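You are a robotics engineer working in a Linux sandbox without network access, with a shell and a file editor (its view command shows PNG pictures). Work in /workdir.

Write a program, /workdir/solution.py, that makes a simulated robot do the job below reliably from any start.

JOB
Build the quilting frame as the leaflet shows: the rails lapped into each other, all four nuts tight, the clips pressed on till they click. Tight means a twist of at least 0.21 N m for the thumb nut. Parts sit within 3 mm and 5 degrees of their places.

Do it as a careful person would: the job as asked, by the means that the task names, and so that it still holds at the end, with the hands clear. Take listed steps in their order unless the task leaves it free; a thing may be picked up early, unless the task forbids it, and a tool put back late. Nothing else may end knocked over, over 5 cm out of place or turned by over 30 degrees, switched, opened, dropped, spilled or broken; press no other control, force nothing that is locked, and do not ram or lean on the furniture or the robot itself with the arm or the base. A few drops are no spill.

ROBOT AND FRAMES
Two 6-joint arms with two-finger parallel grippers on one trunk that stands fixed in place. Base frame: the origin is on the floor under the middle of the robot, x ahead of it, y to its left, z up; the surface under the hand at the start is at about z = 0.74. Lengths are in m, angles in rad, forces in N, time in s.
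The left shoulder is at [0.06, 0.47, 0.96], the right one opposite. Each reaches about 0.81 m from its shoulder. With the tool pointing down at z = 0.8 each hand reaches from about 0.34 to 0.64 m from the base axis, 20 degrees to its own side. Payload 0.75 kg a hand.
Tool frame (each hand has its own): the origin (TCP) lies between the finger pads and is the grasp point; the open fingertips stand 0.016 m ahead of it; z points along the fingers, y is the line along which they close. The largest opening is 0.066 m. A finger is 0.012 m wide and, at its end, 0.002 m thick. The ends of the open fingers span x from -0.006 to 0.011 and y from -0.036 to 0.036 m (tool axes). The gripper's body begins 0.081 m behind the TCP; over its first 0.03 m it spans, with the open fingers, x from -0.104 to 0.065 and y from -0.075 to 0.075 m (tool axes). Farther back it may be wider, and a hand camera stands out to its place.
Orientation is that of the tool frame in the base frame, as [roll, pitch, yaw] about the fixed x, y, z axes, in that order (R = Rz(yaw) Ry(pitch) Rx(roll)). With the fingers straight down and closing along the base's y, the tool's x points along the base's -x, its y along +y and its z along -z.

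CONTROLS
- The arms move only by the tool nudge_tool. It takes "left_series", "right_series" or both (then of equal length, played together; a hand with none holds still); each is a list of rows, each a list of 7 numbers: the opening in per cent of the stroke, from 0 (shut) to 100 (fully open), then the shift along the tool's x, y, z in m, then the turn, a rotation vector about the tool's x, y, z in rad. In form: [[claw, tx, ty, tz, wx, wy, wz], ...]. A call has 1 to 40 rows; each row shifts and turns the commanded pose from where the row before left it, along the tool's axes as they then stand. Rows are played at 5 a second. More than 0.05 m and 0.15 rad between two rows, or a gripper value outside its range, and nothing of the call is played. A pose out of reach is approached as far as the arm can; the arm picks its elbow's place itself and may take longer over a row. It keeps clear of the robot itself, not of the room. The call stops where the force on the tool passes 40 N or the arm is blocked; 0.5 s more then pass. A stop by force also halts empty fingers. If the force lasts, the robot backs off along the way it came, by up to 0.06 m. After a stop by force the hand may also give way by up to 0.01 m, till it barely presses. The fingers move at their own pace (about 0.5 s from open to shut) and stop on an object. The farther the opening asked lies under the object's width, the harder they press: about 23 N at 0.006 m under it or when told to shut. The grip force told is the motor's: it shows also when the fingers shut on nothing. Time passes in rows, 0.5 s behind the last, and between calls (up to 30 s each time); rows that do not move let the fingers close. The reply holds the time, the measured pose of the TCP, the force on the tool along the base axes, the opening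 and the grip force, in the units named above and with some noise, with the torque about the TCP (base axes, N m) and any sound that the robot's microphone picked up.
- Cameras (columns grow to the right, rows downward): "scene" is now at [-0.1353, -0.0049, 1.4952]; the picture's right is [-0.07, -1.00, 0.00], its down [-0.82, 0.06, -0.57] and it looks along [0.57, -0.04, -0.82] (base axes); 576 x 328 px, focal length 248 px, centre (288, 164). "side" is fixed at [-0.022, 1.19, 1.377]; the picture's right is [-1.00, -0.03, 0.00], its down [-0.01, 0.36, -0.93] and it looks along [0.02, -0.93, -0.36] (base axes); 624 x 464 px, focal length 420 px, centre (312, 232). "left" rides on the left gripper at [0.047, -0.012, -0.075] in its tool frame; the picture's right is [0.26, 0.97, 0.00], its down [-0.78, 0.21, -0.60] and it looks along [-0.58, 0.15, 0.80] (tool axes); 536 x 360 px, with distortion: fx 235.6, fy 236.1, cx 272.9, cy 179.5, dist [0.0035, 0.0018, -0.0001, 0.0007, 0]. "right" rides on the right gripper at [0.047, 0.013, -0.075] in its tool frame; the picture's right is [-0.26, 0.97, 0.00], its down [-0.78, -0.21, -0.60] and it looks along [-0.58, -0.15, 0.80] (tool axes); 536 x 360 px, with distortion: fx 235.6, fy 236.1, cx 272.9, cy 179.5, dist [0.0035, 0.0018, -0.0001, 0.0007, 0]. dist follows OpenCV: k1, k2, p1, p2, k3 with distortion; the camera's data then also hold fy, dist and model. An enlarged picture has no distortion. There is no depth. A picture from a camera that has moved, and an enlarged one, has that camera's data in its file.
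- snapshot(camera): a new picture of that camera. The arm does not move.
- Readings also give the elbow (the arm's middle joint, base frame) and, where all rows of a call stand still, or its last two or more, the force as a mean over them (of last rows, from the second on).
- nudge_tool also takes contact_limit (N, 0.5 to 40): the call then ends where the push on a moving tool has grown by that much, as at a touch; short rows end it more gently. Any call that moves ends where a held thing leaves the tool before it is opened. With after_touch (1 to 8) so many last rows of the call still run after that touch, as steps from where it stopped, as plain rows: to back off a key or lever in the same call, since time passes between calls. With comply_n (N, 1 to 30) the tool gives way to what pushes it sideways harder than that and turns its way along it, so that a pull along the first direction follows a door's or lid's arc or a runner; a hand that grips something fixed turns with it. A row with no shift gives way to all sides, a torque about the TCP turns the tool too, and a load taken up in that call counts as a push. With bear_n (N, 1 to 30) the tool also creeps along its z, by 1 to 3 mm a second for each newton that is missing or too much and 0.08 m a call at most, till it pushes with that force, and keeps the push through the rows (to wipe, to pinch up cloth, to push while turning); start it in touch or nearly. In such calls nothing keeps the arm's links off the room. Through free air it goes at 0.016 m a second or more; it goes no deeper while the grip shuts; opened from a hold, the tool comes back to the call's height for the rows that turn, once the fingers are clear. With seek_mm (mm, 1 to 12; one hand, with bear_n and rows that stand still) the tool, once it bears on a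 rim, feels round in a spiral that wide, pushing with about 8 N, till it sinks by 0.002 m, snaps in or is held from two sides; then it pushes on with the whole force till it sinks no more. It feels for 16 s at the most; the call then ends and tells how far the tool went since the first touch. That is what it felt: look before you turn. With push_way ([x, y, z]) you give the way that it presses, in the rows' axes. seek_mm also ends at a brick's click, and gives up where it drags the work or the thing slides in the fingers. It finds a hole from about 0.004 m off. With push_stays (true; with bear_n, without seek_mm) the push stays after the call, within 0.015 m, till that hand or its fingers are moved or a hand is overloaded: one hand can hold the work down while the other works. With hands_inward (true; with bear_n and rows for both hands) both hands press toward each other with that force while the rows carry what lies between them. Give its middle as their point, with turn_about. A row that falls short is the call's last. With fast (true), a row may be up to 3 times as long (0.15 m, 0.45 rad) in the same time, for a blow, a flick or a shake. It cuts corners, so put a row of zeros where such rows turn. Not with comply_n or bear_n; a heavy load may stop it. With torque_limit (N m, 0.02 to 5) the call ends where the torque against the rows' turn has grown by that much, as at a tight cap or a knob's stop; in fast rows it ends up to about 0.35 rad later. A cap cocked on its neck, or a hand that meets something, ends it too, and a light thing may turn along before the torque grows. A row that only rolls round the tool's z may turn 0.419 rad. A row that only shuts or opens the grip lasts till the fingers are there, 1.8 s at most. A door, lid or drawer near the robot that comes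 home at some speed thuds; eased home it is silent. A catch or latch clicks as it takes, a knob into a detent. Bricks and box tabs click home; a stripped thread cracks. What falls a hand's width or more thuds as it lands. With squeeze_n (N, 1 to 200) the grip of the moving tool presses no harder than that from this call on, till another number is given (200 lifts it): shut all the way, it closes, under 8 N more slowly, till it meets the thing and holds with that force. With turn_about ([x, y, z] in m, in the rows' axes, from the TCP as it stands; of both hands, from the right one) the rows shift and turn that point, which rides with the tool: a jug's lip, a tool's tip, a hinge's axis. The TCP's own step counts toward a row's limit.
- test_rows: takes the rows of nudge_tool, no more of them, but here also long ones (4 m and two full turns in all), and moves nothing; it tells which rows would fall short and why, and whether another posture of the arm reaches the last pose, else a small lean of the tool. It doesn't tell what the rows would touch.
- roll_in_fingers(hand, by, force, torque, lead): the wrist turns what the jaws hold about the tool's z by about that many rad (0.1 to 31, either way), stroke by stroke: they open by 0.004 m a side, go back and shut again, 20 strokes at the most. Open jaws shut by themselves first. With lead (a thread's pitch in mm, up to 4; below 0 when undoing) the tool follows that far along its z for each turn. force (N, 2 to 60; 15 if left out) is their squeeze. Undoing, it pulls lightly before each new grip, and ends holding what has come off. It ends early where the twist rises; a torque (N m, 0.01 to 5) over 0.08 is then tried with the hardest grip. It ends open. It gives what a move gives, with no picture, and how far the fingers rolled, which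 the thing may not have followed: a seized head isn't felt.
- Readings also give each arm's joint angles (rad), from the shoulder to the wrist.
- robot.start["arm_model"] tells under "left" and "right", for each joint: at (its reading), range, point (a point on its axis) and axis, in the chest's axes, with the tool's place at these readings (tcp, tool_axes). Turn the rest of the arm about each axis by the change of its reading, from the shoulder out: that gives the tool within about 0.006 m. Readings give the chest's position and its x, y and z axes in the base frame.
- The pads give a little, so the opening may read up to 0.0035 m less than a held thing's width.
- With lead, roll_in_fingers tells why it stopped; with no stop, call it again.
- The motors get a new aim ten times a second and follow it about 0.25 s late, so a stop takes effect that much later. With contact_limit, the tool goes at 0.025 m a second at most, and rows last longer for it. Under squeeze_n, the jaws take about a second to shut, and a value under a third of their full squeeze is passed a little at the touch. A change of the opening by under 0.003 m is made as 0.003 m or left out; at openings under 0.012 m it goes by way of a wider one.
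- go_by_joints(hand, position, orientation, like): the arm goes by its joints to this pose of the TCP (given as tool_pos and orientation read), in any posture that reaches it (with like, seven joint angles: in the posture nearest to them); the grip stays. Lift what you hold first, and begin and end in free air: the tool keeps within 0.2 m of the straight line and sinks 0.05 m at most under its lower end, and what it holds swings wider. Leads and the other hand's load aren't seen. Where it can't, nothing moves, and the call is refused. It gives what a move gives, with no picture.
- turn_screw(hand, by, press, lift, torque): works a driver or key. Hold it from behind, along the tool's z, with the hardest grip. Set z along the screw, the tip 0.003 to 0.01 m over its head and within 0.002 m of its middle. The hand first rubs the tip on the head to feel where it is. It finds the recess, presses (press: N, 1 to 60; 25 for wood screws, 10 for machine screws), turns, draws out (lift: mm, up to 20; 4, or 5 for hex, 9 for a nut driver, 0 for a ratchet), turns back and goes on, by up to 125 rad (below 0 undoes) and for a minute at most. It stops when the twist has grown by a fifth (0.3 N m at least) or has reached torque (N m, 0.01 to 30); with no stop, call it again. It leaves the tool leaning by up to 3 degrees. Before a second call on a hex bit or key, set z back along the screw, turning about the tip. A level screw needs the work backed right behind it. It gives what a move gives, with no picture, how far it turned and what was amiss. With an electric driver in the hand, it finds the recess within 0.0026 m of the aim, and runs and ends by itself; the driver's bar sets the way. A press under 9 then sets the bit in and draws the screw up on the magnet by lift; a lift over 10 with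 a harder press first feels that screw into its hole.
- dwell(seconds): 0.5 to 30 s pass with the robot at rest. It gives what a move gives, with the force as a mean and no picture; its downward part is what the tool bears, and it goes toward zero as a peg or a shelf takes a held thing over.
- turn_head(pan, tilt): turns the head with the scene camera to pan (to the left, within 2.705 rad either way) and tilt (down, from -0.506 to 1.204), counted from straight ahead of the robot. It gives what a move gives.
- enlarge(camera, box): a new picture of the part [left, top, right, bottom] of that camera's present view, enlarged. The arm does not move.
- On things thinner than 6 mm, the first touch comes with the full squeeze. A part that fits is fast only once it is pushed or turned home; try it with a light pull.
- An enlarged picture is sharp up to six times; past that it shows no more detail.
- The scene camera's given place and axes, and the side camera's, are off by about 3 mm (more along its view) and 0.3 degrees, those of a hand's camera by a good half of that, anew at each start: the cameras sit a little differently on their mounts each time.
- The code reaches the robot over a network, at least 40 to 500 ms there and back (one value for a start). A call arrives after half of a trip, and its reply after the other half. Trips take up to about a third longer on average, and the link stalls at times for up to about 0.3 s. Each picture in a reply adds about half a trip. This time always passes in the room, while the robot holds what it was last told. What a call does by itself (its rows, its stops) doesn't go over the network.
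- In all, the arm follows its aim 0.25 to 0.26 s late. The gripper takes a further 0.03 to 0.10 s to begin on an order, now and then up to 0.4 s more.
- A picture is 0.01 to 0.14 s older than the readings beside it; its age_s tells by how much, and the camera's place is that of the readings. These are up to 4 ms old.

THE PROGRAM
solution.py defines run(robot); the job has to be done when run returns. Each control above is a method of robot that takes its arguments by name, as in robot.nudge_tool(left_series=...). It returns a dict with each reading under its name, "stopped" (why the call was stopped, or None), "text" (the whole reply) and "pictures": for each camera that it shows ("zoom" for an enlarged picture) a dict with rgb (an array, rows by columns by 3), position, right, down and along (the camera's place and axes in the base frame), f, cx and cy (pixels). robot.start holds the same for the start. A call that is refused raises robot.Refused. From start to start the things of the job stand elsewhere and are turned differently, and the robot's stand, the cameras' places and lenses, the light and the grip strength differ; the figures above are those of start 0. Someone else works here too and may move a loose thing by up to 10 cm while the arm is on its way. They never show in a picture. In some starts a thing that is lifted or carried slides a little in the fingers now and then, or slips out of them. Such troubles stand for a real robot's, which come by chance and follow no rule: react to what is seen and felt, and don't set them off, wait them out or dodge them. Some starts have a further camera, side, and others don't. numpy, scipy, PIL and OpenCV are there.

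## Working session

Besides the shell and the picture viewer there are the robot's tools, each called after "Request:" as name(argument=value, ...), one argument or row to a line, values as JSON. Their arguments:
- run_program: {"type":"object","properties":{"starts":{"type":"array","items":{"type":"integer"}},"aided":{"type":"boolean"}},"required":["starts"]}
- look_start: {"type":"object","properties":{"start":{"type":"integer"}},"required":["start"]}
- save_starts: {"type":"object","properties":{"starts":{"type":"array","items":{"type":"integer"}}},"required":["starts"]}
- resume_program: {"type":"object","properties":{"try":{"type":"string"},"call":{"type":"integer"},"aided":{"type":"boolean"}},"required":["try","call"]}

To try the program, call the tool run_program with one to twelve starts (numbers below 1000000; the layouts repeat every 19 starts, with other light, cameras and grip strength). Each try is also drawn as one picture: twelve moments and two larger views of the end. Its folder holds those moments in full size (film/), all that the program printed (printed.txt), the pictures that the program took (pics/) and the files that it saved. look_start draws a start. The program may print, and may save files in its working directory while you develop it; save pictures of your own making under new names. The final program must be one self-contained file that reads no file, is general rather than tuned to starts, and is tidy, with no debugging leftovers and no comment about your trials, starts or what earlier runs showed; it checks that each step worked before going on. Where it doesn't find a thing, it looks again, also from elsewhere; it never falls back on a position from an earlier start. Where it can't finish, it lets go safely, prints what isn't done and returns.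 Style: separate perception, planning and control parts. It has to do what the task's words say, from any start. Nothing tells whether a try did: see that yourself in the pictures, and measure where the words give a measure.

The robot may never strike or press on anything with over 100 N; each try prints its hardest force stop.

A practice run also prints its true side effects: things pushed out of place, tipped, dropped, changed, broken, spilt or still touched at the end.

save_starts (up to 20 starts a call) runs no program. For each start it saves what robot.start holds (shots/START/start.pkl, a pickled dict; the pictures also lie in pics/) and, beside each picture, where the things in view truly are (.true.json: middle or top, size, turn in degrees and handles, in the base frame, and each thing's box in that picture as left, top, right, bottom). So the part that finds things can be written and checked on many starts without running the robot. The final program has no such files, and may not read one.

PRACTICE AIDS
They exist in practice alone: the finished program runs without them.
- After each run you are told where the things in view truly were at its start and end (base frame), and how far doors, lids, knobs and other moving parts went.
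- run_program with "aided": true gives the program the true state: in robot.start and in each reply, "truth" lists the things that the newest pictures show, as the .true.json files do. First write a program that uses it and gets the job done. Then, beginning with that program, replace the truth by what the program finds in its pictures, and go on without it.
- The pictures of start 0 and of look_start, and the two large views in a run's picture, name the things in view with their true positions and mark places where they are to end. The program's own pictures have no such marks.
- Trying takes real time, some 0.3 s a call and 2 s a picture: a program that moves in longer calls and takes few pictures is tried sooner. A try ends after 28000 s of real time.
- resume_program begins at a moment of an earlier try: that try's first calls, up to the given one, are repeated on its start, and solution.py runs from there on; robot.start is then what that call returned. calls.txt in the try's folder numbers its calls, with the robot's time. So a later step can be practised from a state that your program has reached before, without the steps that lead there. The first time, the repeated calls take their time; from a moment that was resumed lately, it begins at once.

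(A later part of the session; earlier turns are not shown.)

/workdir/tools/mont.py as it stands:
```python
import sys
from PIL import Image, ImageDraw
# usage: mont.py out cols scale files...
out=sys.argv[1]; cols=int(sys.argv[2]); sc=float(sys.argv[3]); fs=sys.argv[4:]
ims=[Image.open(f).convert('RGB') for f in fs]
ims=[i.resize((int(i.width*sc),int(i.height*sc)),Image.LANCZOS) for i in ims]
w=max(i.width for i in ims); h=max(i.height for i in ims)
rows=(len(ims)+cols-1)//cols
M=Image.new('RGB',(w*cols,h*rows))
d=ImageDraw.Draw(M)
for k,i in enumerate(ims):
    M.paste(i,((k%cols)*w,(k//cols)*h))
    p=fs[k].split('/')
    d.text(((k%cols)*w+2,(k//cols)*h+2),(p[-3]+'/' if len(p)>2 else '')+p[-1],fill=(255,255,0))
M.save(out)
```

View /workdir/tmp/a.png

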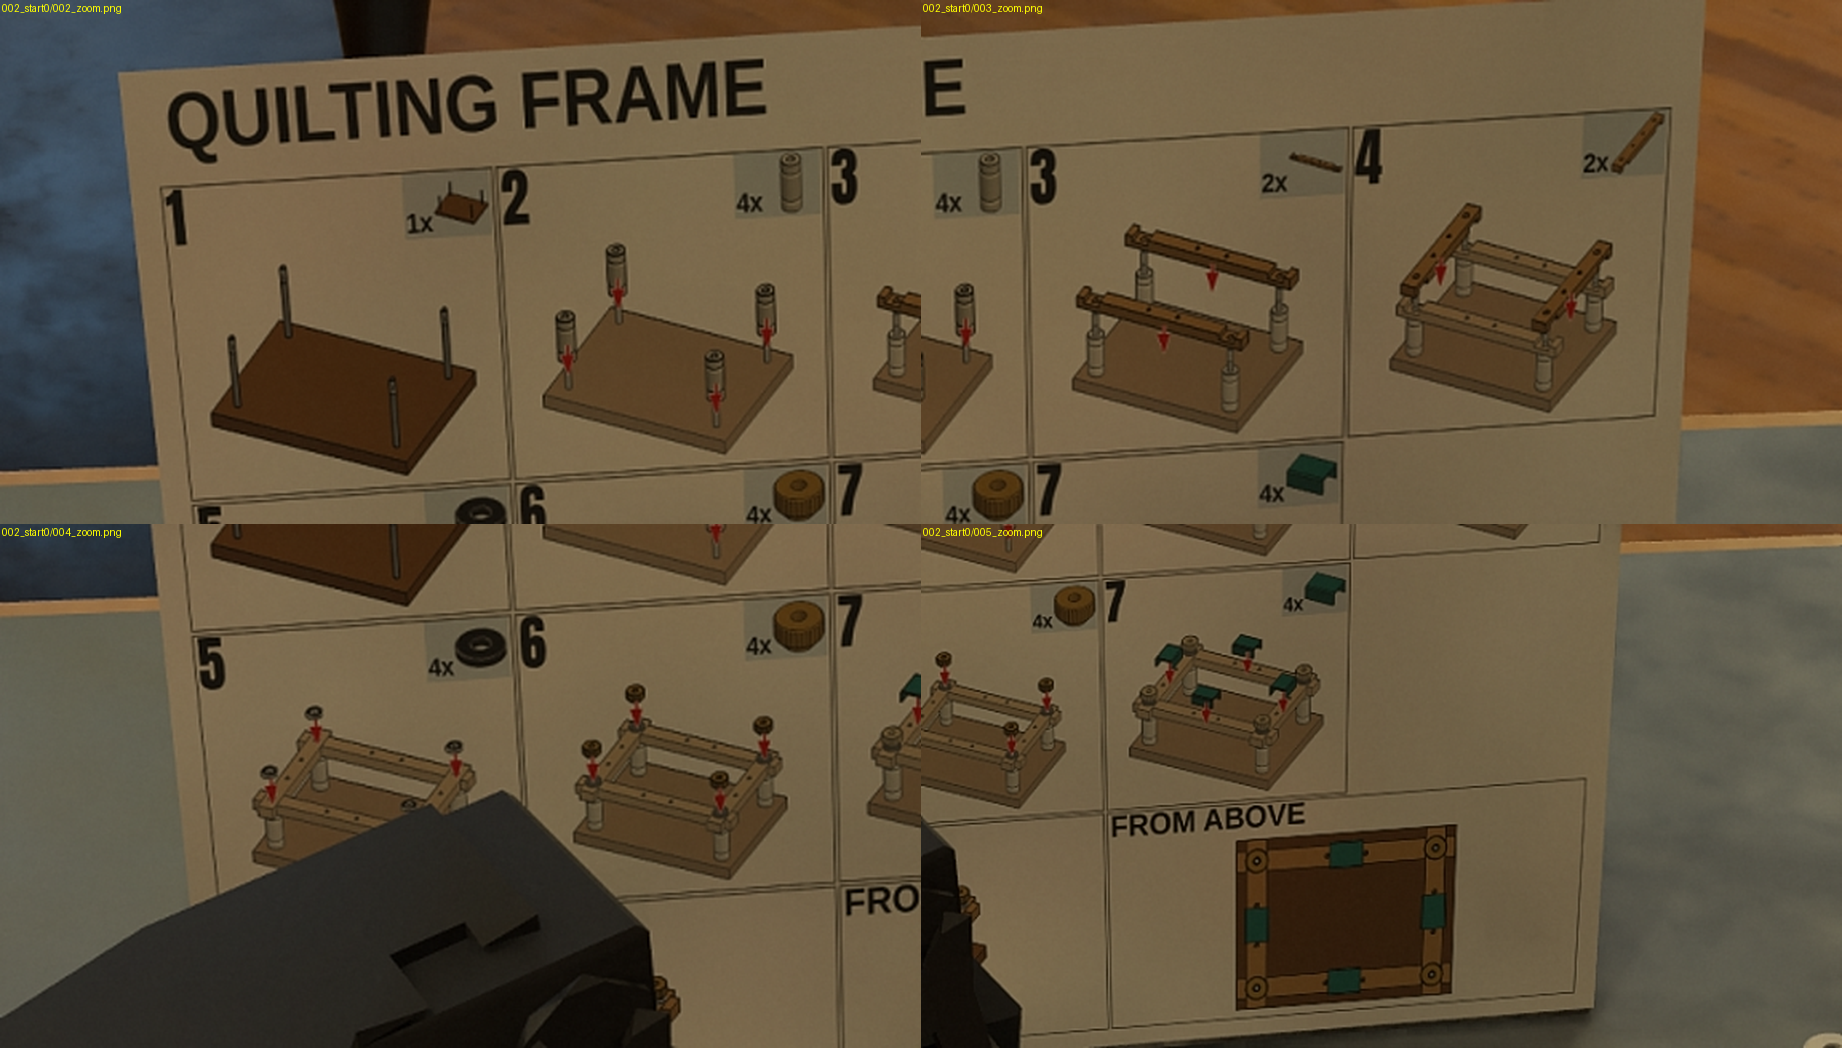

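View /workdir/tmp/b.png

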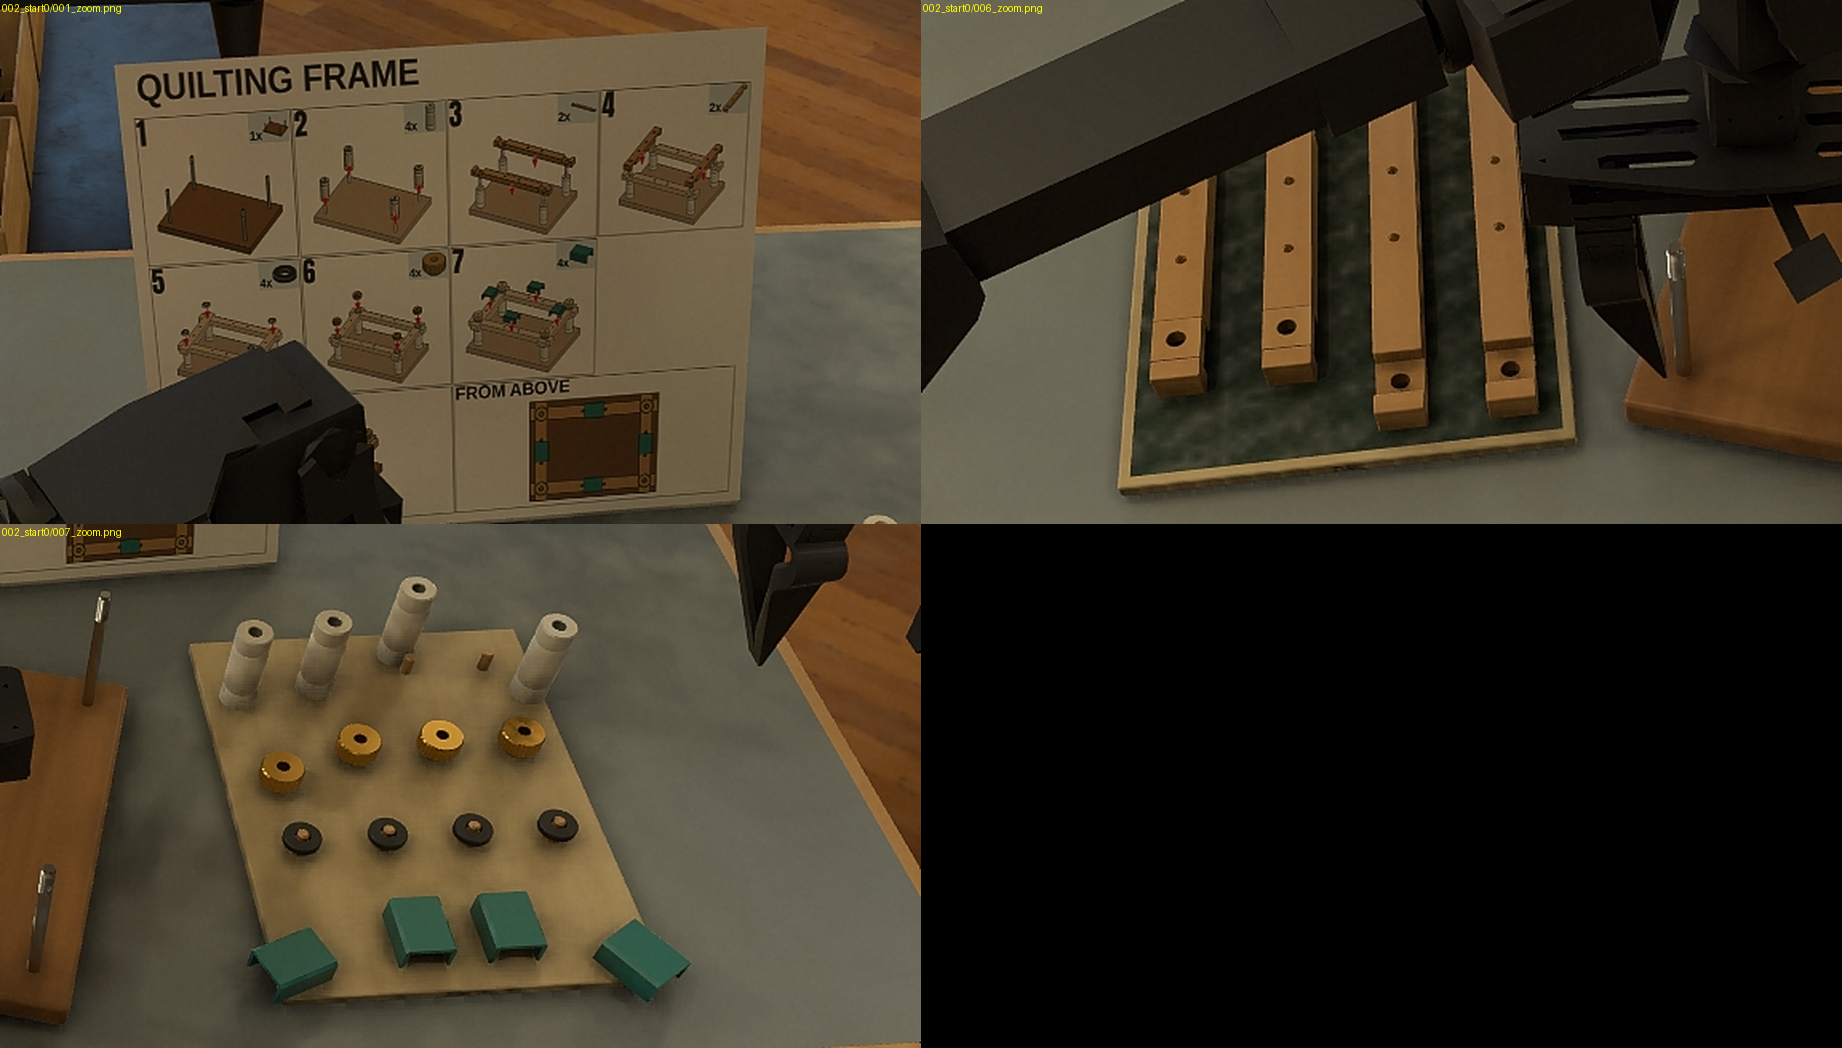

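```bash
cd /workdir; ls shots/0 shots/0/pics; python3 - <<'EOF'
import pickle, json, glob, numpy as np
from PIL import Image
for s in range(20):
    d=pickle.load(open(f'shots/{s}/start.pkl','rb'))
    th={}
    for f in glob.glob(f'shots/{s}/pics/*.true.json'):
        for t in json.load(open(f))['things']:
            th[(t['name'],tuple(t['centre']))]=t
    p=d['pictures']['scene']
    print(s, list(d['pictures']), 'L',d['left_tool_pos'],'R',d['right_tool_pos'],'chest',d['chest position'],d['chest axes'][0],'head',d['head pan, tilt'], p['position'], p['f'], p['rgb'].shape, d['pictures']['left']['f'], d['pictures']['left']['rgb'].shape, d['arm_model']['left']['point'][0])
    names={}
    for (n,c),t in th.items(): names.setdefault(n,[]).append(t)
    for n,l in names.items():
        if n in('frame base','long rail','short rail'): print('    ',n,l[0]['size'],l[0]['foot_top_z'],[(t['centre'][0],t['centre'][1],t['yaw']) for t in l])
EOF
```

```text
shots/0:
pics
start.pkl

shots/0/pics:
000_left.json
000_left.png
000_left.true.json
000_right.json
000_right.png
000_right.true.json
000_scene.json
000_scene.png
000_scene.true.json
000_side.json
000_side.png
000_side.true.json
0 ['scene', 'right', 'left', 'side'] L [0.2856, -0.0315, 0.9559] R [0.3216, -0.4423, 1.0573] chest [-0.0001, -0.0001, 0.9599] [1.0, -0.0004, 0.0] head [-0.07, 0.965] [-0.1353 -0.0049  1.4952] 248.4 (328, 576, 3) 235.6 (360, 536, 3) [0.06, 0.47, -0.048]
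     frame base [0.27, 0.2, 0.114] [0.74, 0.854] [(0.5, -0.099, -17.0)]
     long rail [0.268, 0.024, 0.018] [0.748, 0.766] [(0.536, 0.098, 4.0), (0.532, 0.152, 4.0)]
     short rail [0.198, 0.024, 0.018] [0.748, 0.766] [(0.528, 0.206, 4.0), (0.524, 0.26, 4.0)]
1 ['scene', 'right', 'left', 'side'] L [0.2864, -0.0185, 0.9772] R [0.3572, -0.3599, 0.983] chest [0.0001, -0.0002, 0.9598] [1.0, 0.0, 0.0] head [-0.065, 1.061] [-0.1414 -0.0042  1.4886] 234.3 (328, 576, 3) 235.6 (360, 536, 3) [0.06, 0.47, -0.0481]
     frame base [0.27, 0.2, 0.114] [0.74, 0.854] [(0.429, -0.015, 2.0)]
     long rail [0.268, 0.024, 0.018] [0.748, 0.766] [(0.42, 0.212, -1.0), (0.378, 0.266, 0.0)]
     short rail [0.198, 0.024, 0.018] [0.748, 0.766] [(0.378, 0.32, 0.0), (0.318, 0.405, 162.0)]
2 ['scene', 'right', 'left', 'side'] L [0.3507, 0.0259, 0.9969] R [0.3791, -0.325, 1.0156] chest [0.0002, 0.0, 0.9601] [1.0, -0.0004, 0.0] head [0.047, 0.796] [-0.1262  0.0038  1.5081] 270.2 (328, 576, 3) 235.6 (360, 536, 3) [0.06, 0.47, -0.048]
     frame base [0.27, 0.2, 0.114] [0.74, 0.854] [(0.476, -0.001, -159.0)]
     long rail [0.268, 0.024, 0.018] [0.748, 0.766] [(0.447, 0.205, -1.0), (0.409, 0.255, -180.0)]
     short rail [0.198, 0.024, 0.018] [0.748, 0.766] [(0.449, 0.313, -1.0), (0.449, 0.367, -1.0)]
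3 ['scene', 'right', 'left', 'side'] L [0.2865, -0.0168, 0.9558] R [0.3906, -0.4569, 1.0741] chest [0.0, 0.0001, 0.96] [1.0, -0.0004, 0.0] head [-0.077, 0.672] [-0.1213 -0.0066  1.5186] 247.0 (328, 576, 3) 235.6 (360, 536, 3) [0.06, 0.47, -0.048]
     frame base [0.27, 0.2, 0.114] [0.74, 0.854] [(0.535, -0.056, -13.0)]
     long rail [0.268, 0.024, 0.018] [0.748, 0.766] [(0.505, 0.149, -11.0), (0.515, 0.202, -11.0)]
     short rail [0.198, 0.024, 0.018] [0.748, 0.766] [(0.526, 0.255, -11.0), (0.459, 0.339, 167.0)]
4 ['scene', 'right', 'left', 'side'] L [0.3443, 0.0758, 1.0366] R [0.4098, -0.3006, 1.0602] chest [-0.0001, 0.0001, 0.96] [1.0, -0.0004, 0.0] head [0.087, 0.668] [-0.1212  0.0075  1.5188] 233.6 (328, 576, 3) 235.6 (360, 536, 3) [0.06, 0.47, -0.048]
     frame base [0.27, 0.2, 0.114] [0.74, 0.854] [(0.543, 0.01, -171.0)]
     long rail [0.268, 0.024, 0.018] [0.748, 0.766] [(0.555, 0.206, -12.0), (0.566, 0.259, -12.0)]
     short rail [0.198, 0.024, 0.018] [0.748, 0.766] [(0.578, 0.312, -12.0), (0.589, 0.365, -12.0)]
5 ['scene', 'right', 'left', 'side'] L [0.283, -0.0476, 0.9553] R [0.3552, -0.3831, 1.0875] chest [-0.0001, -0.0001, 0.96] [1.0, -0.0004, 0.0] head [-0.227, 1.101] [-0.1457 -0.0142  1.486 ] 206.9 (328, 576, 3) 235.6 (360, 536, 3) [0.06, 0.47, -0.0481]
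     frame base [0.27, 0.2, 0.114] [0.74, 0.854] [(0.421, -0.103, -81.0)]
     long rail [0.268, 0.024, 0.018] [0.748, 0.766] [(0.401, 0.117, 10.0), (0.392, 0.17, 10.0)]
     short rail [0.198, 0.024, 0.018] [0.748, 0.766] [(0.383, 0.223, 10.0), (0.375, 0.277, 10.0)]
6 ['scene', 'right', 'left', 'side'] L [0.2823, 0.056, 1.0456] R [0.3518, -0.2248, 1.0149] chest [-0.0001, -0.0002, 0.9601] [1.0, -0.0004, 0.0] head [0.267, 0.932] [-0.1358  0.0195  1.4977] 233.3 (328, 576, 3) 235.6 (360, 536, 3) [0.06, 0.47, -0.048]
     frame base [0.27, 0.2, 0.114] [0.74, 0.854] [(0.425, 0.049, 103.0)]
     long rail [0.268, 0.024, 0.018] [0.748, 0.766] [(0.4, 0.249, 0.0), (0.4, 0.303, 0.0)]
     short rail [0.198, 0.024, 0.018] [0.748, 0.766] [(0.4, 0.357, 0.0), (0.467, 0.439, 176.0)]
7 ['scene', 'right', 'left', 'side'] L [0.2878, 0.0033, 1.035] R [0.3281, -0.3386, 1.0657] chest [0.0, 0.0001, 0.9601] [1.0, -0.0004, 0.0] head [0.175, 0.937] [-0.1346  0.0128  1.4973] 219.5 (328, 576, 3) 235.6 (360, 536, 3) [0.06, 0.47, -0.048]
     frame base [0.27, 0.2, 0.114] [0.74, 0.854] [(0.395, -0.081, 5.0)]
     long rail [0.268, 0.024, 0.018] [0.748, 0.766] [(0.407, 0.162, -9.0), (0.416, 0.215, -9.0)]
     short rail [0.198, 0.024, 0.018] [0.748, 0.766] [(0.425, 0.268, -9.0), (0.434, 0.322, -9.0)]
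8 ['scene', 'right', 'left', 'side'] L [0.3477, 0.0565, 1.0016] R [0.3193, -0.2698, 1.0684] chest [0.0001, 0.0002, 0.96] [1.0, -0.0004, 0.0] head [0.127, 0.737] [-0.1242  0.0106  1.513 ] 240.6 (328, 576, 3) 235.6 (360, 536, 3) [0.06, 0.47, -0.0481]
     frame base [0.27, 0.2, 0.114] [0.74, 0.854] [(0.522, 0.046, 99.0)]
     long rail [0.268, 0.024, 0.018] [0.748, 0.766] [(0.45, 0.251, -1.0), (0.451, 0.305, -1.0)]
     short rail [0.198, 0.024, 0.018] [0.748, 0.766] [(0.452, 0.359, -1.0), (0.42, 0.415, -6.0)]
9 ['scene', 'right', 'left', 'side'] L [0.2858, -0.0264, 0.9562] R [0.3857, -0.459, 1.0233] chest [0.0001, 0.0, 0.96] [1.0, 0.0, 0.0] head [0.079, 0.904] [-0.132   0.0059  1.4997] 215.4 (328, 576, 3) 235.6 (360, 536, 3) [0.06, 0.47, -0.048]
     frame base [0.27, 0.2, 0.114] [0.74, 0.854] [(0.452, -0.075, -4.0)]
     long rail [0.268, 0.024, 0.018] [0.748, 0.766] [(0.43, 0.123, -14.0), (0.468, 0.174, 163.0)]
     short rail [0.198, 0.024, 0.018] [0.748, 0.766] [(0.455, 0.228, -14.0), (0.468, 0.281, -14.0)]
10 ['scene', 'right', 'left', 'side'] L [0.3467, 0.0616, 0.9975] R [0.2965, -0.1923, 1.0876] chest [0.0001, 0.0, 0.9599] [1.0, -0.0004, 0.0] head [-0.262, 0.824] [-0.1302 -0.0206  1.506 ] 207.4 (328, 576, 3) 235.6 (360, 536, 3) [0.06, 0.47, -0.0481]
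     frame base [0.27, 0.2, 0.114] [0.74, 0.854] [(0.55, -0.004, -103.0)]
     long rail [0.268, 0.024, 0.018] [0.748, 0.766] [(0.596, 0.22, 3.0), (0.593, 0.274, 3.0)]
     short rail [0.198, 0.024, 0.018] [0.748, 0.766] [(0.591, 0.328, 3.0), (0.588, 0.382, 3.0)]
11 ['scene', 'right', 'left', 'side'] L [0.3513, 0.0151, 0.9549] R [0.3948, -0.3829, 1.0046] chest [-0.0001, 0.0002, 0.96] [1.0, 0.0, 0.0] head [-0.216, 0.717] [-0.1247 -0.0181  1.5147] 203.2 (328, 576, 3) 235.6 (360, 536, 3) [0.06, 0.47, -0.0481]
     frame base [0.27, 0.2, 0.114] [0.74, 0.854] [(0.459, -0.005, -80.0)]
     long rail [0.268, 0.024, 0.018] [0.748, 0.766] [(0.445, 0.203, 1.0), (0.511, 0.265, -180.0)]
     short rail [0.198, 0.024, 0.018] [0.748, 0.766] [(0.401, 0.325, -1.0), (0.497, 0.389, -2.0)]
12 ['scene', 'right', 'left', 'side'] L [0.3468, 0.0638, 1.025] R [0.3874, -0.2955, 1.0802] chest [0.0, -0.0002, 0.9599] [1.0, -0.0004, 0.0] head [0.229, 0.773] [-0.1273  0.0187  1.5099] 228.5 (328, 576, 3) 235.6 (360, 536, 3) [0.06, 0.47, -0.048]
     frame base [0.27, 0.2, 0.114] [0.74, 0.854] [(0.555, -0.017, -81.0)]
     long rail [0.268, 0.024, 0.018] [0.748, 0.766] [(0.503, 0.203, -10.0), (0.512, 0.257, -10.0)]
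     short rail [0.198, 0.024, 0.018] [0.748, 0.766] [(0.521, 0.31, -10.0), (0.53, 0.363, -10.0)]
13 ['scene', 'right', 'left', 'side'] L [0.2875, 0.0165, 1.0439] R [0.3422, -0.2963, 1.0268] chest [-0.0001, -0.0002, 0.96] [1.0, -0.0004, 0.0] head [-0.162, 0.785] [-0.1268 -0.0131  1.5091] 221.3 (328, 576, 3) 235.6 (360, 536, 3) [0.06, 0.47, -0.0481]
     frame base [0.27, 0.2, 0.114] [0.74, 0.854] [(0.49, -0.076, -90.0)]
     long rail [0.268, 0.024, 0.018] [0.748, 0.766] [(0.536, 0.125, 174.0), (0.5, 0.203, 0.0)]
     short rail [0.198, 0.024, 0.018] [0.748, 0.766] [(0.5, 0.257, 0.0), (0.554, 0.342, 168.0)]
14 ['scene', 'right', 'left', 'side'] L [0.3513, 0.0053, 0.9559] R [0.3013, -0.381, 1.0888] chest [-0.0001, -0.0002, 0.9601] [1.0, 0.0, 0.0] head [-0.26, 0.798] [-0.129  -0.0208  1.5081] 271.1 (328, 576, 3) 235.6 (360, 536, 3) [0.06, 0.47, -0.0481]
     frame base [0.27, 0.2, 0.114] [0.74, 0.854] [(0.597, -0.114, 80.0)]
     long rail [0.268, 0.024, 0.018] [0.748, 0.766] [(0.555, 0.079, -179.0), (0.529, 0.153, -1.0)]
     short rail [0.198, 0.024, 0.018] [0.748, 0.766] [(0.53, 0.207, -1.0), (0.59, 0.288, -165.0)]
15 ['scene', 'right', 'left', 'side'] L [0.3513, 0.0054, 0.9552] R [0.383, -0.3686, 1.0346] chest [-0.0001, 0.0, 0.96] [1.0, 0.0, 0.0] head [0.094, 0.96] [-0.1353  0.0067  1.4956] 259.2 (328, 576, 3) 235.6 (360, 536, 3) [0.06, 0.47, -0.048]
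     frame base [0.27, 0.2, 0.114] [0.74, 0.854] [(0.567, -0.118, -5.0)]
     long rail [0.268, 0.024, 0.018] [0.748, 0.766] [(0.593, 0.077, 1.0), (0.541, 0.148, 1.0)]
     short rail [0.198, 0.024, 0.018] [0.748, 0.766] [(0.632, 0.275, 108.0), (0.458, 0.273, -157.0)]
16 ['scene', 'right', 'left', 'side'] L [0.3463, 0.0645, 1.0204] R [0.3446, -0.2365, 1.0348] chest [0.0001, 0.0001, 0.9601] [1.0, -0.0004, 0.0] head [0.129, 1.007] [-0.1383  0.0089  1.4923] 237.1 (328, 576, 3) 235.6 (360, 536, 3) [0.06, 0.47, -0.048]
     frame base [0.27, 0.2, 0.114] [0.74, 0.854] [(0.491, 0.046, 17.0)]
     long rail [0.268, 0.024, 0.018] [0.748, 0.766] [(0.538, 0.234, -3.0), (0.54, 0.288, -3.0)]
     short rail [0.198, 0.024, 0.018] [0.748, 0.766] [(0.542, 0.342, -3.0), (0.477, 0.404, 173.0)]
17 ['scene', 'right', 'left', 'side'] L [0.3508, -0.0074, 0.955] R [0.3119, -0.3425, 1.0339] chest [0.0, -0.0, 0.96] [1.0, 0.0, 0.0] head [-0.155, 0.778] [-0.1263 -0.0127  1.5097] 197.6 (328, 576, 3) 235.6 (360, 536, 3) [0.06, 0.47, -0.0481]
     frame base [0.27, 0.2, 0.114] [0.74, 0.854] [(0.466, -0.075, -169.0)]
     long rail [0.268, 0.024, 0.018] [0.748, 0.766] [(0.435, 0.162, 6.0), (0.429, 0.216, 6.0)]
     short rail [0.198, 0.024, 0.018] [0.748, 0.766] [(0.424, 0.27, 6.0), (0.364, 0.319, -166.0)]
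18 ['scene', 'right', 'left', 'side'] L [0.351, 0.022, 0.9555] R [0.3456, -0.3785, 1.0841] chest [0.0001, -0.0, 0.9599] [1.0, -0.0004, 0.0] head [0.25, 0.869] [-0.1322  0.0191  1.5024] 208.4 (328, 576, 3) 235.6 (360, 536, 3) [0.06, 0.47, -0.048]
     frame base [0.27, 0.2, 0.114] [0.74, 0.854] [(0.457, -0.003, 83.0)]
     long rail [0.268, 0.024, 0.018] [0.748, 0.766] [(0.436, 0.199, 3.0), (0.434, 0.253, 3.0)]
     short rail [0.198, 0.024, 0.018] [0.748, 0.766] [(0.432, 0.307, 3.0), (0.404, 0.366, 8.0)]
19 ['scene', 'right', 'left', 'side'] L [0.2857, -0.0291, 0.9559] R [0.3528, -0.3887, 1.0803] chest [0.0, -0.0002, 0.9599] [1.0, -0.0004, 0.0] head [-0.328, 0.911] [-0.1362 -0.0242  1.4991] 272.5 (328, 576, 3) 235.6 (360, 536, 3) [0.06, 0.47, -0.0481]
     frame base [0.27, 0.2, 0.114] [0.74, 0.854] [(0.5, -0.099, -17.0)]
     long rail [0.268, 0.024, 0.018] [0.748, 0.766] [(0.536, 0.098, 4.0), (0.532, 0.152, 4.0)]
     short rail [0.198, 0.024, 0.018] [0.748, 0.766] [(0.528, 0.206, 4.0), (0.524, 0.26, 4.0)]
```

```bash
cd /workdir; python3 - <<'EOF'
import pickle, numpy as np
from PIL import Image, ImageDraw
M=Image.new('RGB',(4*480,5*290))
for s in range(20):
    d=pickle.load(open(f'shots/{s}/start.pkl','rb'))
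    im=Image.fromarray(d['pictures']['scene']['rgb'])
    w,h=im.size
    im=im.crop((w//2-200,0,w//2+200,240)).resize((480,288),Image.LANCZOS)
    ImageDraw.Draw(im).text((3,3),str(s),fill=(255,255,0))
    M.paste(im,((s%4)*480,(s//4)*290))
M.save('tmp/a.png')
EOF
```

```text
(no output)
```

View /workdir/tmp/a.png

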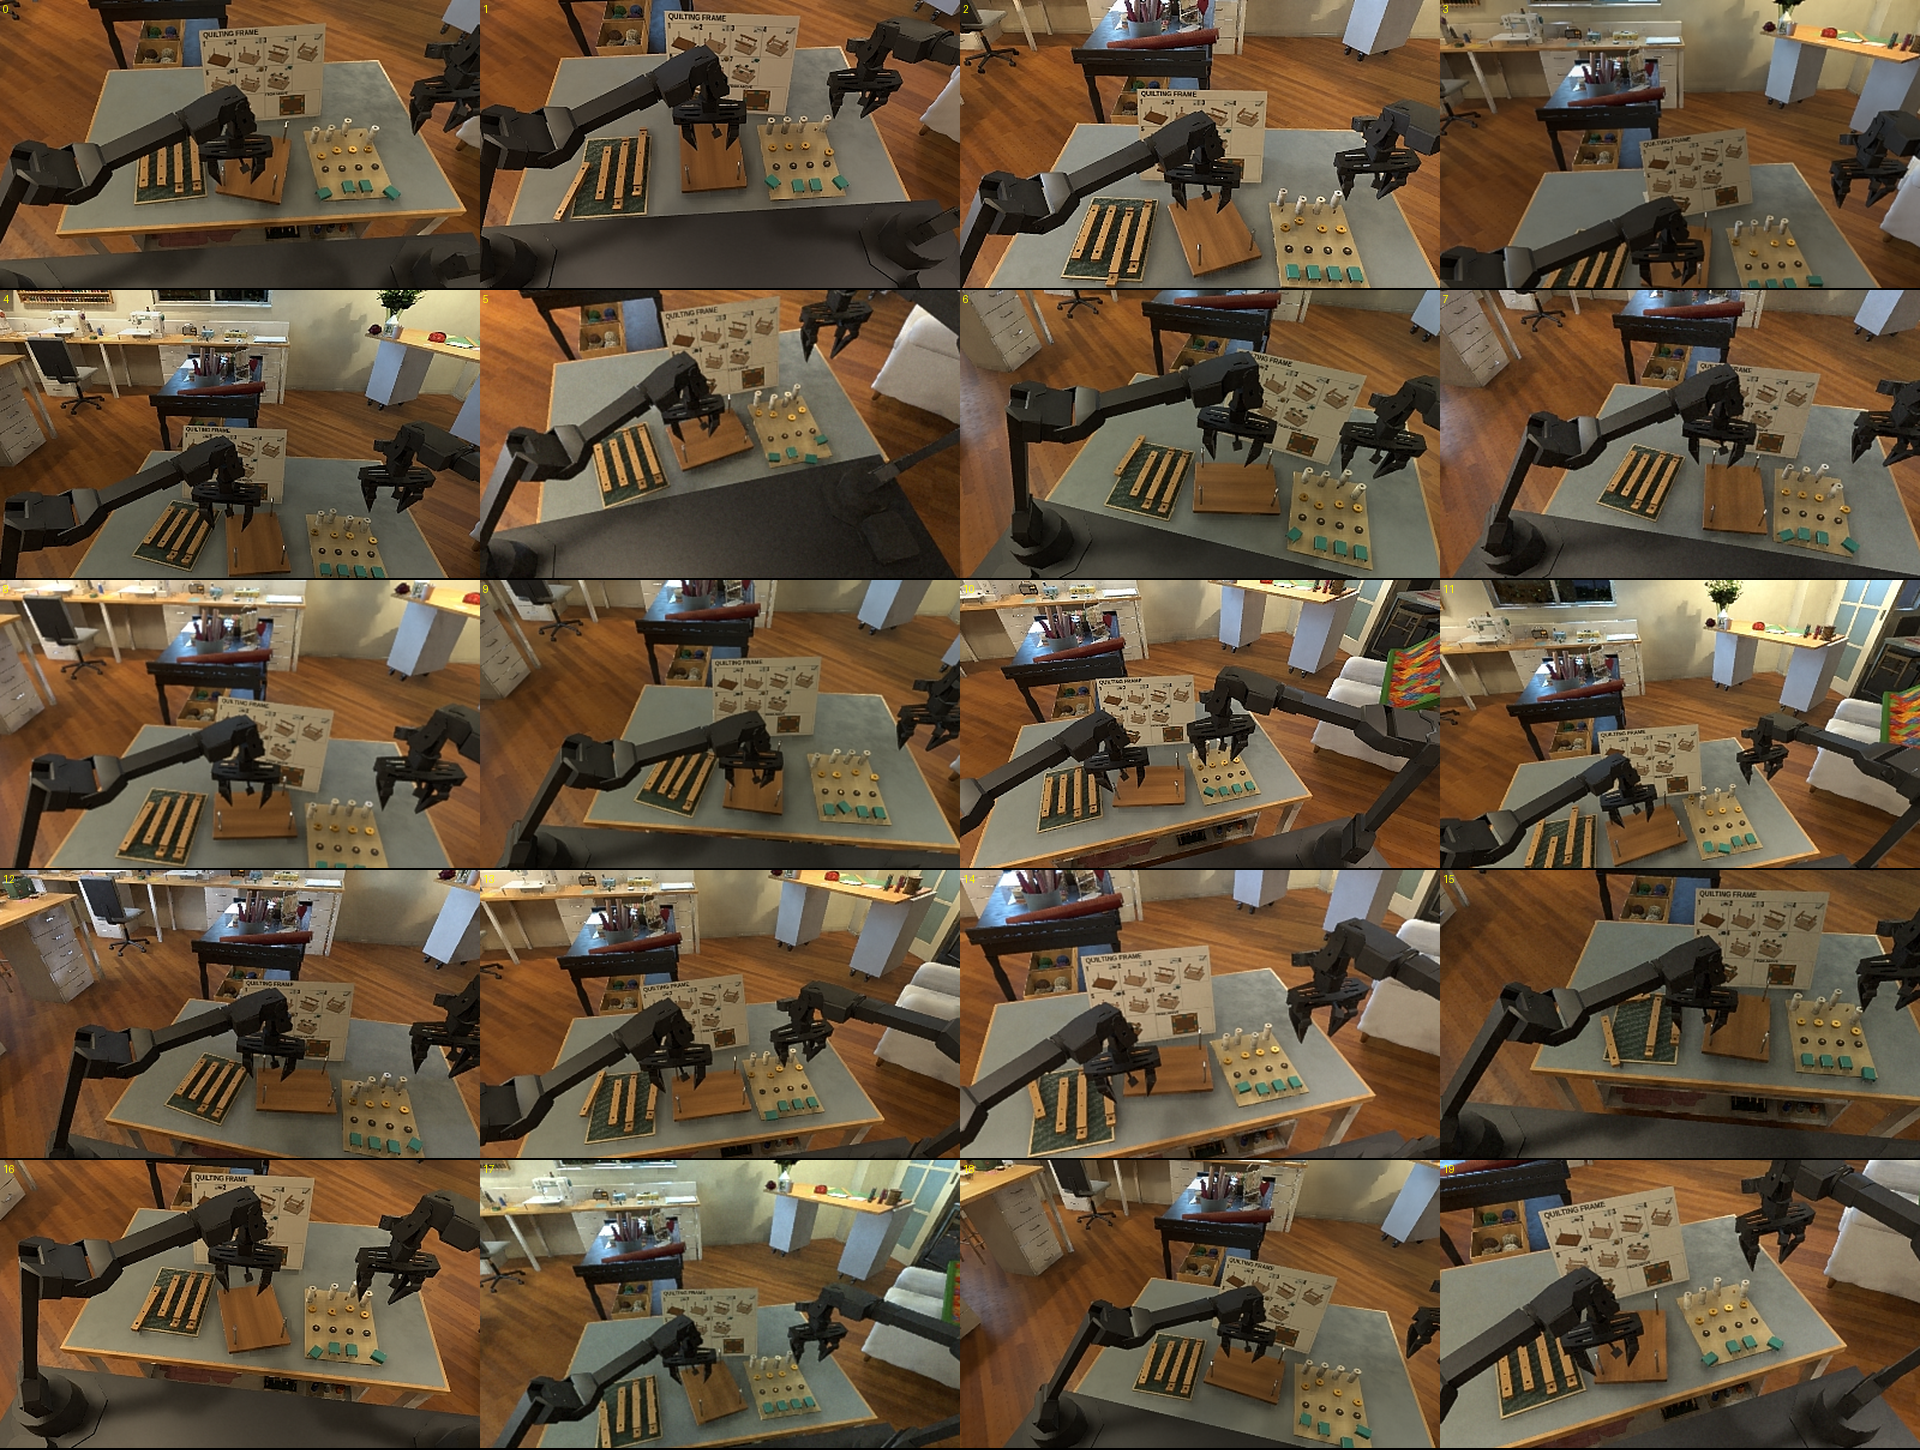

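```bash
cd /workdir; cat > tools/layouts.py <<'EOF'
import pickle, json, glob, numpy as np
def things(s):
    th={}
    for f in glob.glob(f'/workdir/shots/{s%19}/pics/*.true.json'):
        for t in json.load(open(f))['things']:
            th[(t['name'],tuple(t['centre']))]=t
    names={}
    for (n,c),t in th.items(): names.setdefault(n,[]).append(t)
    return names
EOF
python3 - <<'EOF'
import sys; sys.path.insert(0,'tools')
from layouts import *
L=np.array([.06,.47]);R=np.array([.06,-.47])
for s in range(19):
    n=things(s); b=n['frame base'][0]; a=np.radians(b['yaw']); Rm=np.array([[np.cos(a),-np.sin(a)],[np.sin(a),np.cos(a)]])
    st=[np.array(b['centre'][:2])+Rm@np.array([i*.11,j*.075]) for i,j in[(1,1),(1,-1),(-1,-1),(-1,1)]]
    st.sort(key=lambda p:np.linalg.norm(p-R))
    mid=[np.array(b['centre'][:2])+Rm@np.array(v) for v in[(0,.075),(0,-.075),(.11,0),(-.11,0)]]
    print(s,'studs R/L',' '.join('%.2f/%.2f'%(np.linalg.norm(p-R),np.linalg.norm(p-L)) for p in st),'| mids',' '.join('%.2f/%.2f'%(np.linalg.norm(p-R),np.linalg.norm(p-L)) for p in mid),'| max leg %.2f'%max(np.linalg.norm(np.array(t['centre'][:2])-R) for t in n['turned leg']),'rail %.2f'%max(np.linalg.norm(np.array(t['centre'][:2])-L) for t in n['long rail']+n['short rail']))
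print(set((k,tuple(t['size']),tuple(t['foot_top_z']),t['tilt']) for s in range(19) for k,l in things(s).items() for t in l))
EOF
```

```text
0 studs R/L 0.46/0.68 0.59/0.85 0.59/0.59 0.70/0.78 | mids 0.64/0.68 0.51/0.77 0.64/0.81 0.52/0.63 | max leg 0.57 rail 0.60
1 studs R/L 0.46/0.62 0.59/0.49 0.62/0.74 0.72/0.63 | mids 0.64/0.55 0.53/0.67 0.66/0.68 0.52/0.55 | max leg 0.52 rail 0.44
2 studs R/L 0.49/0.67 0.58/0.53 0.70/0.74 0.76/0.61 | mids 0.60/0.70 0.66/0.56 0.53/0.60 0.73/0.67 | max leg 0.59 rail 0.47
3 studs R/L 0.51/0.67 0.64/0.58 0.65/0.84 0.76/0.77 | mids 0.69/0.67 0.57/0.75 0.70/0.80 0.57/0.62 | max leg 0.59 rail 0.55
4 studs R/L 0.55/0.67 0.65/0.54 0.74/0.79 0.81/0.69 | mids 0.64/0.73 0.73/0.61 0.60/0.61 0.77/0.74 | max leg 0.64 rail 0.56
5 studs R/L 0.39/0.76 0.53/0.81 0.54/0.55 0.64/0.62 | mids 0.58/0.71 0.46/0.65 0.46/0.78 0.59/0.58 | max leg 0.51 rail 0.49
6 studs R/L 0.51/0.63 0.63/0.69 0.67/0.43 0.76/0.51 | mids 0.58/0.53 0.69/0.60 0.71/0.46 0.57/0.66 | max leg 0.54 rail 0.41
7 studs R/L 0.38/0.68 0.50/0.53 0.56/0.76 0.64/0.64 | mids 0.57/0.58 0.46/0.71 0.60/0.70 0.44/0.60 | max leg 0.50 rail 0.46
8 studs R/L 0.57/0.68 0.69/0.76 0.72/0.49 0.82/0.60 | mids 0.64/0.58 0.75/0.68 0.77/0.55 0.63/0.72 | max leg 0.58 rail 0.45
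9 studs R/L 0.43/0.67 0.56/0.54 0.59/0.80 0.69/0.70 | mids 0.62/0.62 0.50/0.73 0.63/0.75 0.49/0.61 | max leg 0.51 rail 0.51
10 studs R/L 0.54/0.69 0.64/0.80 0.74/0.56 0.81/0.70 | mids 0.72/0.75 0.64/0.62 0.59/0.74 0.77/0.63 | max leg 0.65 rail 0.59
11 studs R/L 0.49/0.69 0.62/0.75 0.64/0.49 0.74/0.58 | mids 0.67/0.66 0.56/0.59 0.55/0.72 0.69/0.53 | max leg 0.56 rail 0.50
12 studs R/L 0.55/0.75 0.68/0.56 0.69/0.83 0.80/0.66 | mids 0.73/0.74 0.61/0.65 0.62/0.79 0.74/0.61 | max leg 0.60 rail 0.52
13 studs R/L 0.45/0.75 0.58/0.83 0.62/0.56 0.71/0.67 | mids 0.64/0.74 0.53/0.65 0.52/0.78 0.66/0.61 | max leg 0.59 rail 0.59
14 studs R/L 0.51/0.81 0.64/0.92 0.68/0.67 0.77/0.80 | mids 0.59/0.74 0.70/0.85 0.72/0.73 0.57/0.86 | max leg 0.61 rail 0.63
15 studs R/L 0.48/0.76 0.59/0.65 0.67/0.91 0.75/0.81 | mids 0.67/0.73 0.57/0.83 0.71/0.86 0.54/0.70 | max leg 0.63 rail 0.66
16 studs R/L 0.54/0.63 0.63/0.49 0.73/0.73 0.81/0.61 | mids 0.72/0.54 0.63/0.67 0.77/0.66 0.58/0.56 | max leg 0.62 rail 0.53
17 studs R/L 0.43/0.71 0.53/0.57 0.63/0.80 0.70/0.67 | mids 0.53/0.75 0.61/0.61 0.48/0.64 0.66/0.73 | max leg 0.54 rail 0.49
18 studs R/L 0.48/0.65 0.58/0.75 0.67/0.49 0.75/0.61 | mids 0.58/0.56 0.66/0.67 0.71/0.55 0.52/0.70 | max leg 0.52 rail 0.46
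{('washer', (0.024, 0.024, 0.005), (0.755, 0.76), 0), ('short rail', (0.198, 0.024, 0.018), (0.748, 0.766), 0), ('frame base', (0.27, 0.2, 0.114), (0.74, 0.854), 0), ('long rail', (0.268, 0.024, 0.018), (0.748, 0.766), 0), ('thumb nut', (0.028, 0.028, 0.016), (0.748, 0.764), 0), ('short rail', (0.198, 0.024, 0.018), (0.74, 0.774), 11), ('quilt clip', (0.04, 0.031, 0.017), (0.74, 0.765), 16), ('quilt clip', (0.04, 0.031, 0.017), (0.748, 0.765), 0), ('short rail', (0.198, 0.024, 0.018), (0.74, 0.774), 14), ('short rail', (0.198, 0.024, 0.018), (0.748, 0.767), 0), ('turned leg', (0.024, 0.024, 0.06), (0.748, 0.808), 0)}
```

```bash
cd /workdir
cat > solution.py <<'EOF'
import numpy as np, pickle, time, os, sys
from scipy.spatial.transform import Rotation as Rot
def run(robot):
    print(os.getcwd(), os.cpu_count(), sys.version)
    s=robot.start
    cmd={h:(np.array(s[h+'_tool_pos']),Rot.from_euler('xyz',s[h+'_orientation']).as_matrix()) for h in('left','right')}
    log=[]
    def go(h,p,R,claw=100,hold=0,**kw):
        p0,R0=cmd[h]; p=np.array(p,float)
        rv=Rot.from_matrix(R0.T@R).as_rotvec()
        n=int(max(1,np.ceil(np.linalg.norm(p-p0)/.04),np.ceil(np.linalg.norm(rv)/.14)))
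        rows=[];Rk=R0
        for k in range(n):
            rows.append([claw,*(Rk.T@(p-p0)/n),*(rv/n)]);Rk=Rk@Rot.from_rotvec(rv/n).as_matrix()
        rows+=[[claw,0,0,0,0,0,0]]*hold
        t=time.time()
        r=robot.nudge_tool(**{h+'_series':[[float(x) for x in row] for row in rows]},**kw)
        cmd[h]=(p,R)
        Rm=Rot.from_euler('xyz',r[h+'_orientation']).as_matrix()
        print(h,'t=%.1f real %.2f'%(r['time_s'],time.time()-t),np.round(p,4),'err',np.round((np.array(r[h+'_tool_pos'])-p)*1000,1),np.round(np.degrees(Rot.from_matrix(Rm@R.T).as_rotvec()),2),r[h+'_force'],r[h+'_joint angles'],r['stopped'],list(r['pictures']))
        return r
    D=np.diag([-1.,1,-1])
    r=go('left',[.3,.55,1.0],D)
    print(r['text'])
    r=robot.turn_head(pan=-0.1,tilt=0.85); print(list(r['pictures']))
    p=np.array([.45,-.3,.92])
    go('right',p,D)
    t=time.time();robot.snapshot(camera='right');print(time.time()-t)
    t=time.time();robot.enlarge(camera='side',box=[90,50,290,250]);print(time.time()-t)
    for d in [(1,0,0)]*6+[(-1,0,0)]*8+[(0,1,0)]*5+[(0,-1,0)]*6+[(0,0,1)]*5:
        p=p+np.array(d)*.002
        go('right',p,D)
    print(robot.test_rows(right_series=[[100,-.3,0,0,0,0,0]])['text'])
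EOF
```

```text
(no output)
```

Request:
run_program(
  starts=[0],
)

```text
start 0: the program ran to its end; ended at 31 s after 36 calls; force stops 0; side effects: none; picture: runs/003_start0/film.png
truly, at the start (base frame, m): frame base middle [0.5, -0.099, 0.797], turned -17.0 degrees; long rail middle [0.536, 0.098, 0.757], turned 4.0 degrees; short rail middle [0.528, 0.206, 0.757], turned 4.0 degrees; long rail middle [0.532, 0.152, 0.757], turned 4.0 degrees; short rail middle [0.524, 0.26, 0.757], turned 4.0 degrees; turned leg middle [0.594, -0.307, 0.778], turned 92.0 degrees; turned leg middle [0.6, -0.36, 0.778], turned 92.0 degrees; washer middle [0.462, -0.373, 0.757], turned -90.0 degrees; turned leg middle [0.628, -0.423, 0.778], turned 119.0 degrees; washer middle [0.462, -0.427, 0.757], turned -90.0 degrees; turned leg middle [0.587, -0.504, 0.778], turned 117.0 degrees; washer middle [0.462, -0.481, 0.757], turned -90.0 degrees; thumb nut middle [0.517, -0.318, 0.756], turned -76.0 degrees; quilt clip middle [0.369, -0.292, 0.756], turned 112.0 degrees; thumb nut middle [0.537, -0.373, 0.756], turned -90.0 degrees; quilt clip middle [0.387, -0.373, 0.756], turned 0.0 degrees
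truly, at the end (base frame, m): frame base middle [0.5, -0.099, 0.797], turned -17.0 degrees; long rail middle [0.536, 0.098, 0.757], turned 4.0 degrees; short rail middle [0.528, 0.206, 0.757], turned 4.0 degrees; long rail middle [0.532, 0.152, 0.757], turned 4.0 degrees; short rail middle [0.524, 0.26, 0.757], turned 4.0 degrees; turned leg middle [0.594, -0.307, 0.778], turned 92.0 degrees; washer middle [0.462, -0.319, 0.757], turned -90.0 degrees; turned leg middle [0.6, -0.36, 0.778], turned 92.0 degrees; washer middle [0.462, -0.373, 0.757], turned -90.0 degrees; turned leg middle [0.628, -0.423, 0.778], turned 119.0 degrees; washer middle [0.462, -0.427, 0.757], turned -90.0 degrees; turned leg middle [0.587, -0.504, 0.778], turned 117.0 degrees; washer middle [0.462, -0.481, 0.757], turned -90.0 degrees; thumb nut middle [0.517, -0.318, 0.756], turned -76.0 degrees; quilt clip middle [0.369, -0.292, 0.756], turned 112.0 degrees; thumb nut middle [0.537, -0.373, 0.756], turned -90.0 degrees
-3.1 -6.9] [-0.61  0.92 -0.09] [1.2, 0.4, -1.2] [0.417, 0.312, 0.0, 1.649, -0.002, 1.199, 0.419] None []
right t=20.2 real 0.36 [ 0.446 -0.294  0.92 ] err [-0.6 -3.1 -6.8] [-0.49  0.92  0.04] [1.5, 0.5, -1.3] [0.422, 0.312, 0.0, 1.649, -0.002, 1.199, 0.422] None []
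right t=21.0 real 0.33 [ 0.446 -0.292  0.92 ] err [-1.3 -3.1 -6.5] [-0.49  0.92  0.04] [-1.0, 0.5, -1.1] [0.428, 0.312, 0.0, 1.649, -0.002, 1.199, 0.428] None []
right t=21.8 real 0.32 [ 0.446 -0.29   0.92 ] err [-0.8 -2.7 -5.4] [-0.38  0.69  0.03] [-1.2, -1.9, -0.7] [0.433, 0.312, 0.0, 1.644, -0.002, 1.199, 0.431] None []
right t=22.6 real 0.32 [ 0.446 -0.292  0.92 ] err [-0.7 -0.6 -5.3] [-0.38  0.57  0.03] [-0.4, -0.6, -1.5] [0.433, 0.312, 0.0, 1.644, -0.002, 1.199, 0.431] None []
right t=23.4 real 0.31 [ 0.446 -0.294  0.92 ] err [-0.5  0.5 -5.4] [-0.38  0.57  0.09] [1.9, 1.6, -0.5] [0.429, 0.312, 0.0, 1.644, -0.002, 1.199, 0.429] None []
right t=24.1 real 0.45 [ 0.446 -0.296  0.92 ] err [ 0.6  0.6 -5.1] [-0.38  0.57  0.03] [2.4, 1.0, 0.1] [0.426, 0.311, 0.0, 1.644, -0.002, 1.199, 0.424] None []
right t=24.9 real 0.33 [ 0.446 -0.298  0.92 ] err [ 0.5 -0.1 -6.2] [-0.49  0.69  0.03] [3.3, 1.3, 0.4] [0.419, 0.311, 0.0, 1.649, -0.002, 1.197, 0.419] None []
right t=25.7 real 0.33 [ 0.446 -0.3    0.92 ] err [ 1.1  0.3 -6.3] [-0.49  0.8   0.04] [3.5, 1.6, 0.1] [0.415, 0.311, 0.0, 1.649, -0.002, 1.197, 0.415] None []
right t=26.5 real 0.33 [ 0.446 -0.302  0.92 ] err [ 0.5 -0.6 -7.5] [-0.49  1.03 -0.02] [3.1, 1.8, -0.4] [0.41, 0.311, 0.0, 1.655, -0.002, 1.196, 0.41] None []
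right t=27.3 real 0.32 [ 0.446 -0.302  0.922] err [ 0.5 -0.7 -9.4] [-0.49  1.03 -0.02] [3.6, 1.7, -1.4] [0.41, 0.309, 0.0, 1.656, -0.002, 1.196, 0.41] None []
right t=28.1 real 0.33 [ 0.446 -0.302  0.924] err [ 0.  -0.9 -9.8] [-0.61  1.03 -0.02] [1.6, 0.1, -1.7] [0.41, 0.305, 0.0, 1.656, -0.002, 1.201, 0.41] None []
right t=28.9 real 0.31 [ 0.446 -0.302  0.926] err [ -1.4  -1.2 -10.4] [-0.61  1.2  -0.02] [0.6, 0.5, -2.2] [0.41, 0.304, 0.0, 1.655, -0.002, 1.208, 0.41] None []
right t=29.7 real 0.43 [ 0.446 -0.302  0.928] err [ -1.7  -1.6 -10.7] [-0.72  1.32  0.04] [0.7, 0.5, -2.0] [0.41, 0.3, 0.0, 1.655, -0.002, 1.213, 0.41] None []
right t=30.5 real 0.36 [ 0.446 -0.302  0.93 ] err [ -1.9  -1.5 -11.2] [-0.72  1.32  0.04] [0.3, 0.9, -1.6] [0.41, 0.298, 0.0, 1.649, -0.002, 1.22, 0.41] None []
right hand would fall short: row 1 (row 1: the arm is stretched; short by 0.132 m and 0.0 rad; no clear posture reaches the last pose from here)
```

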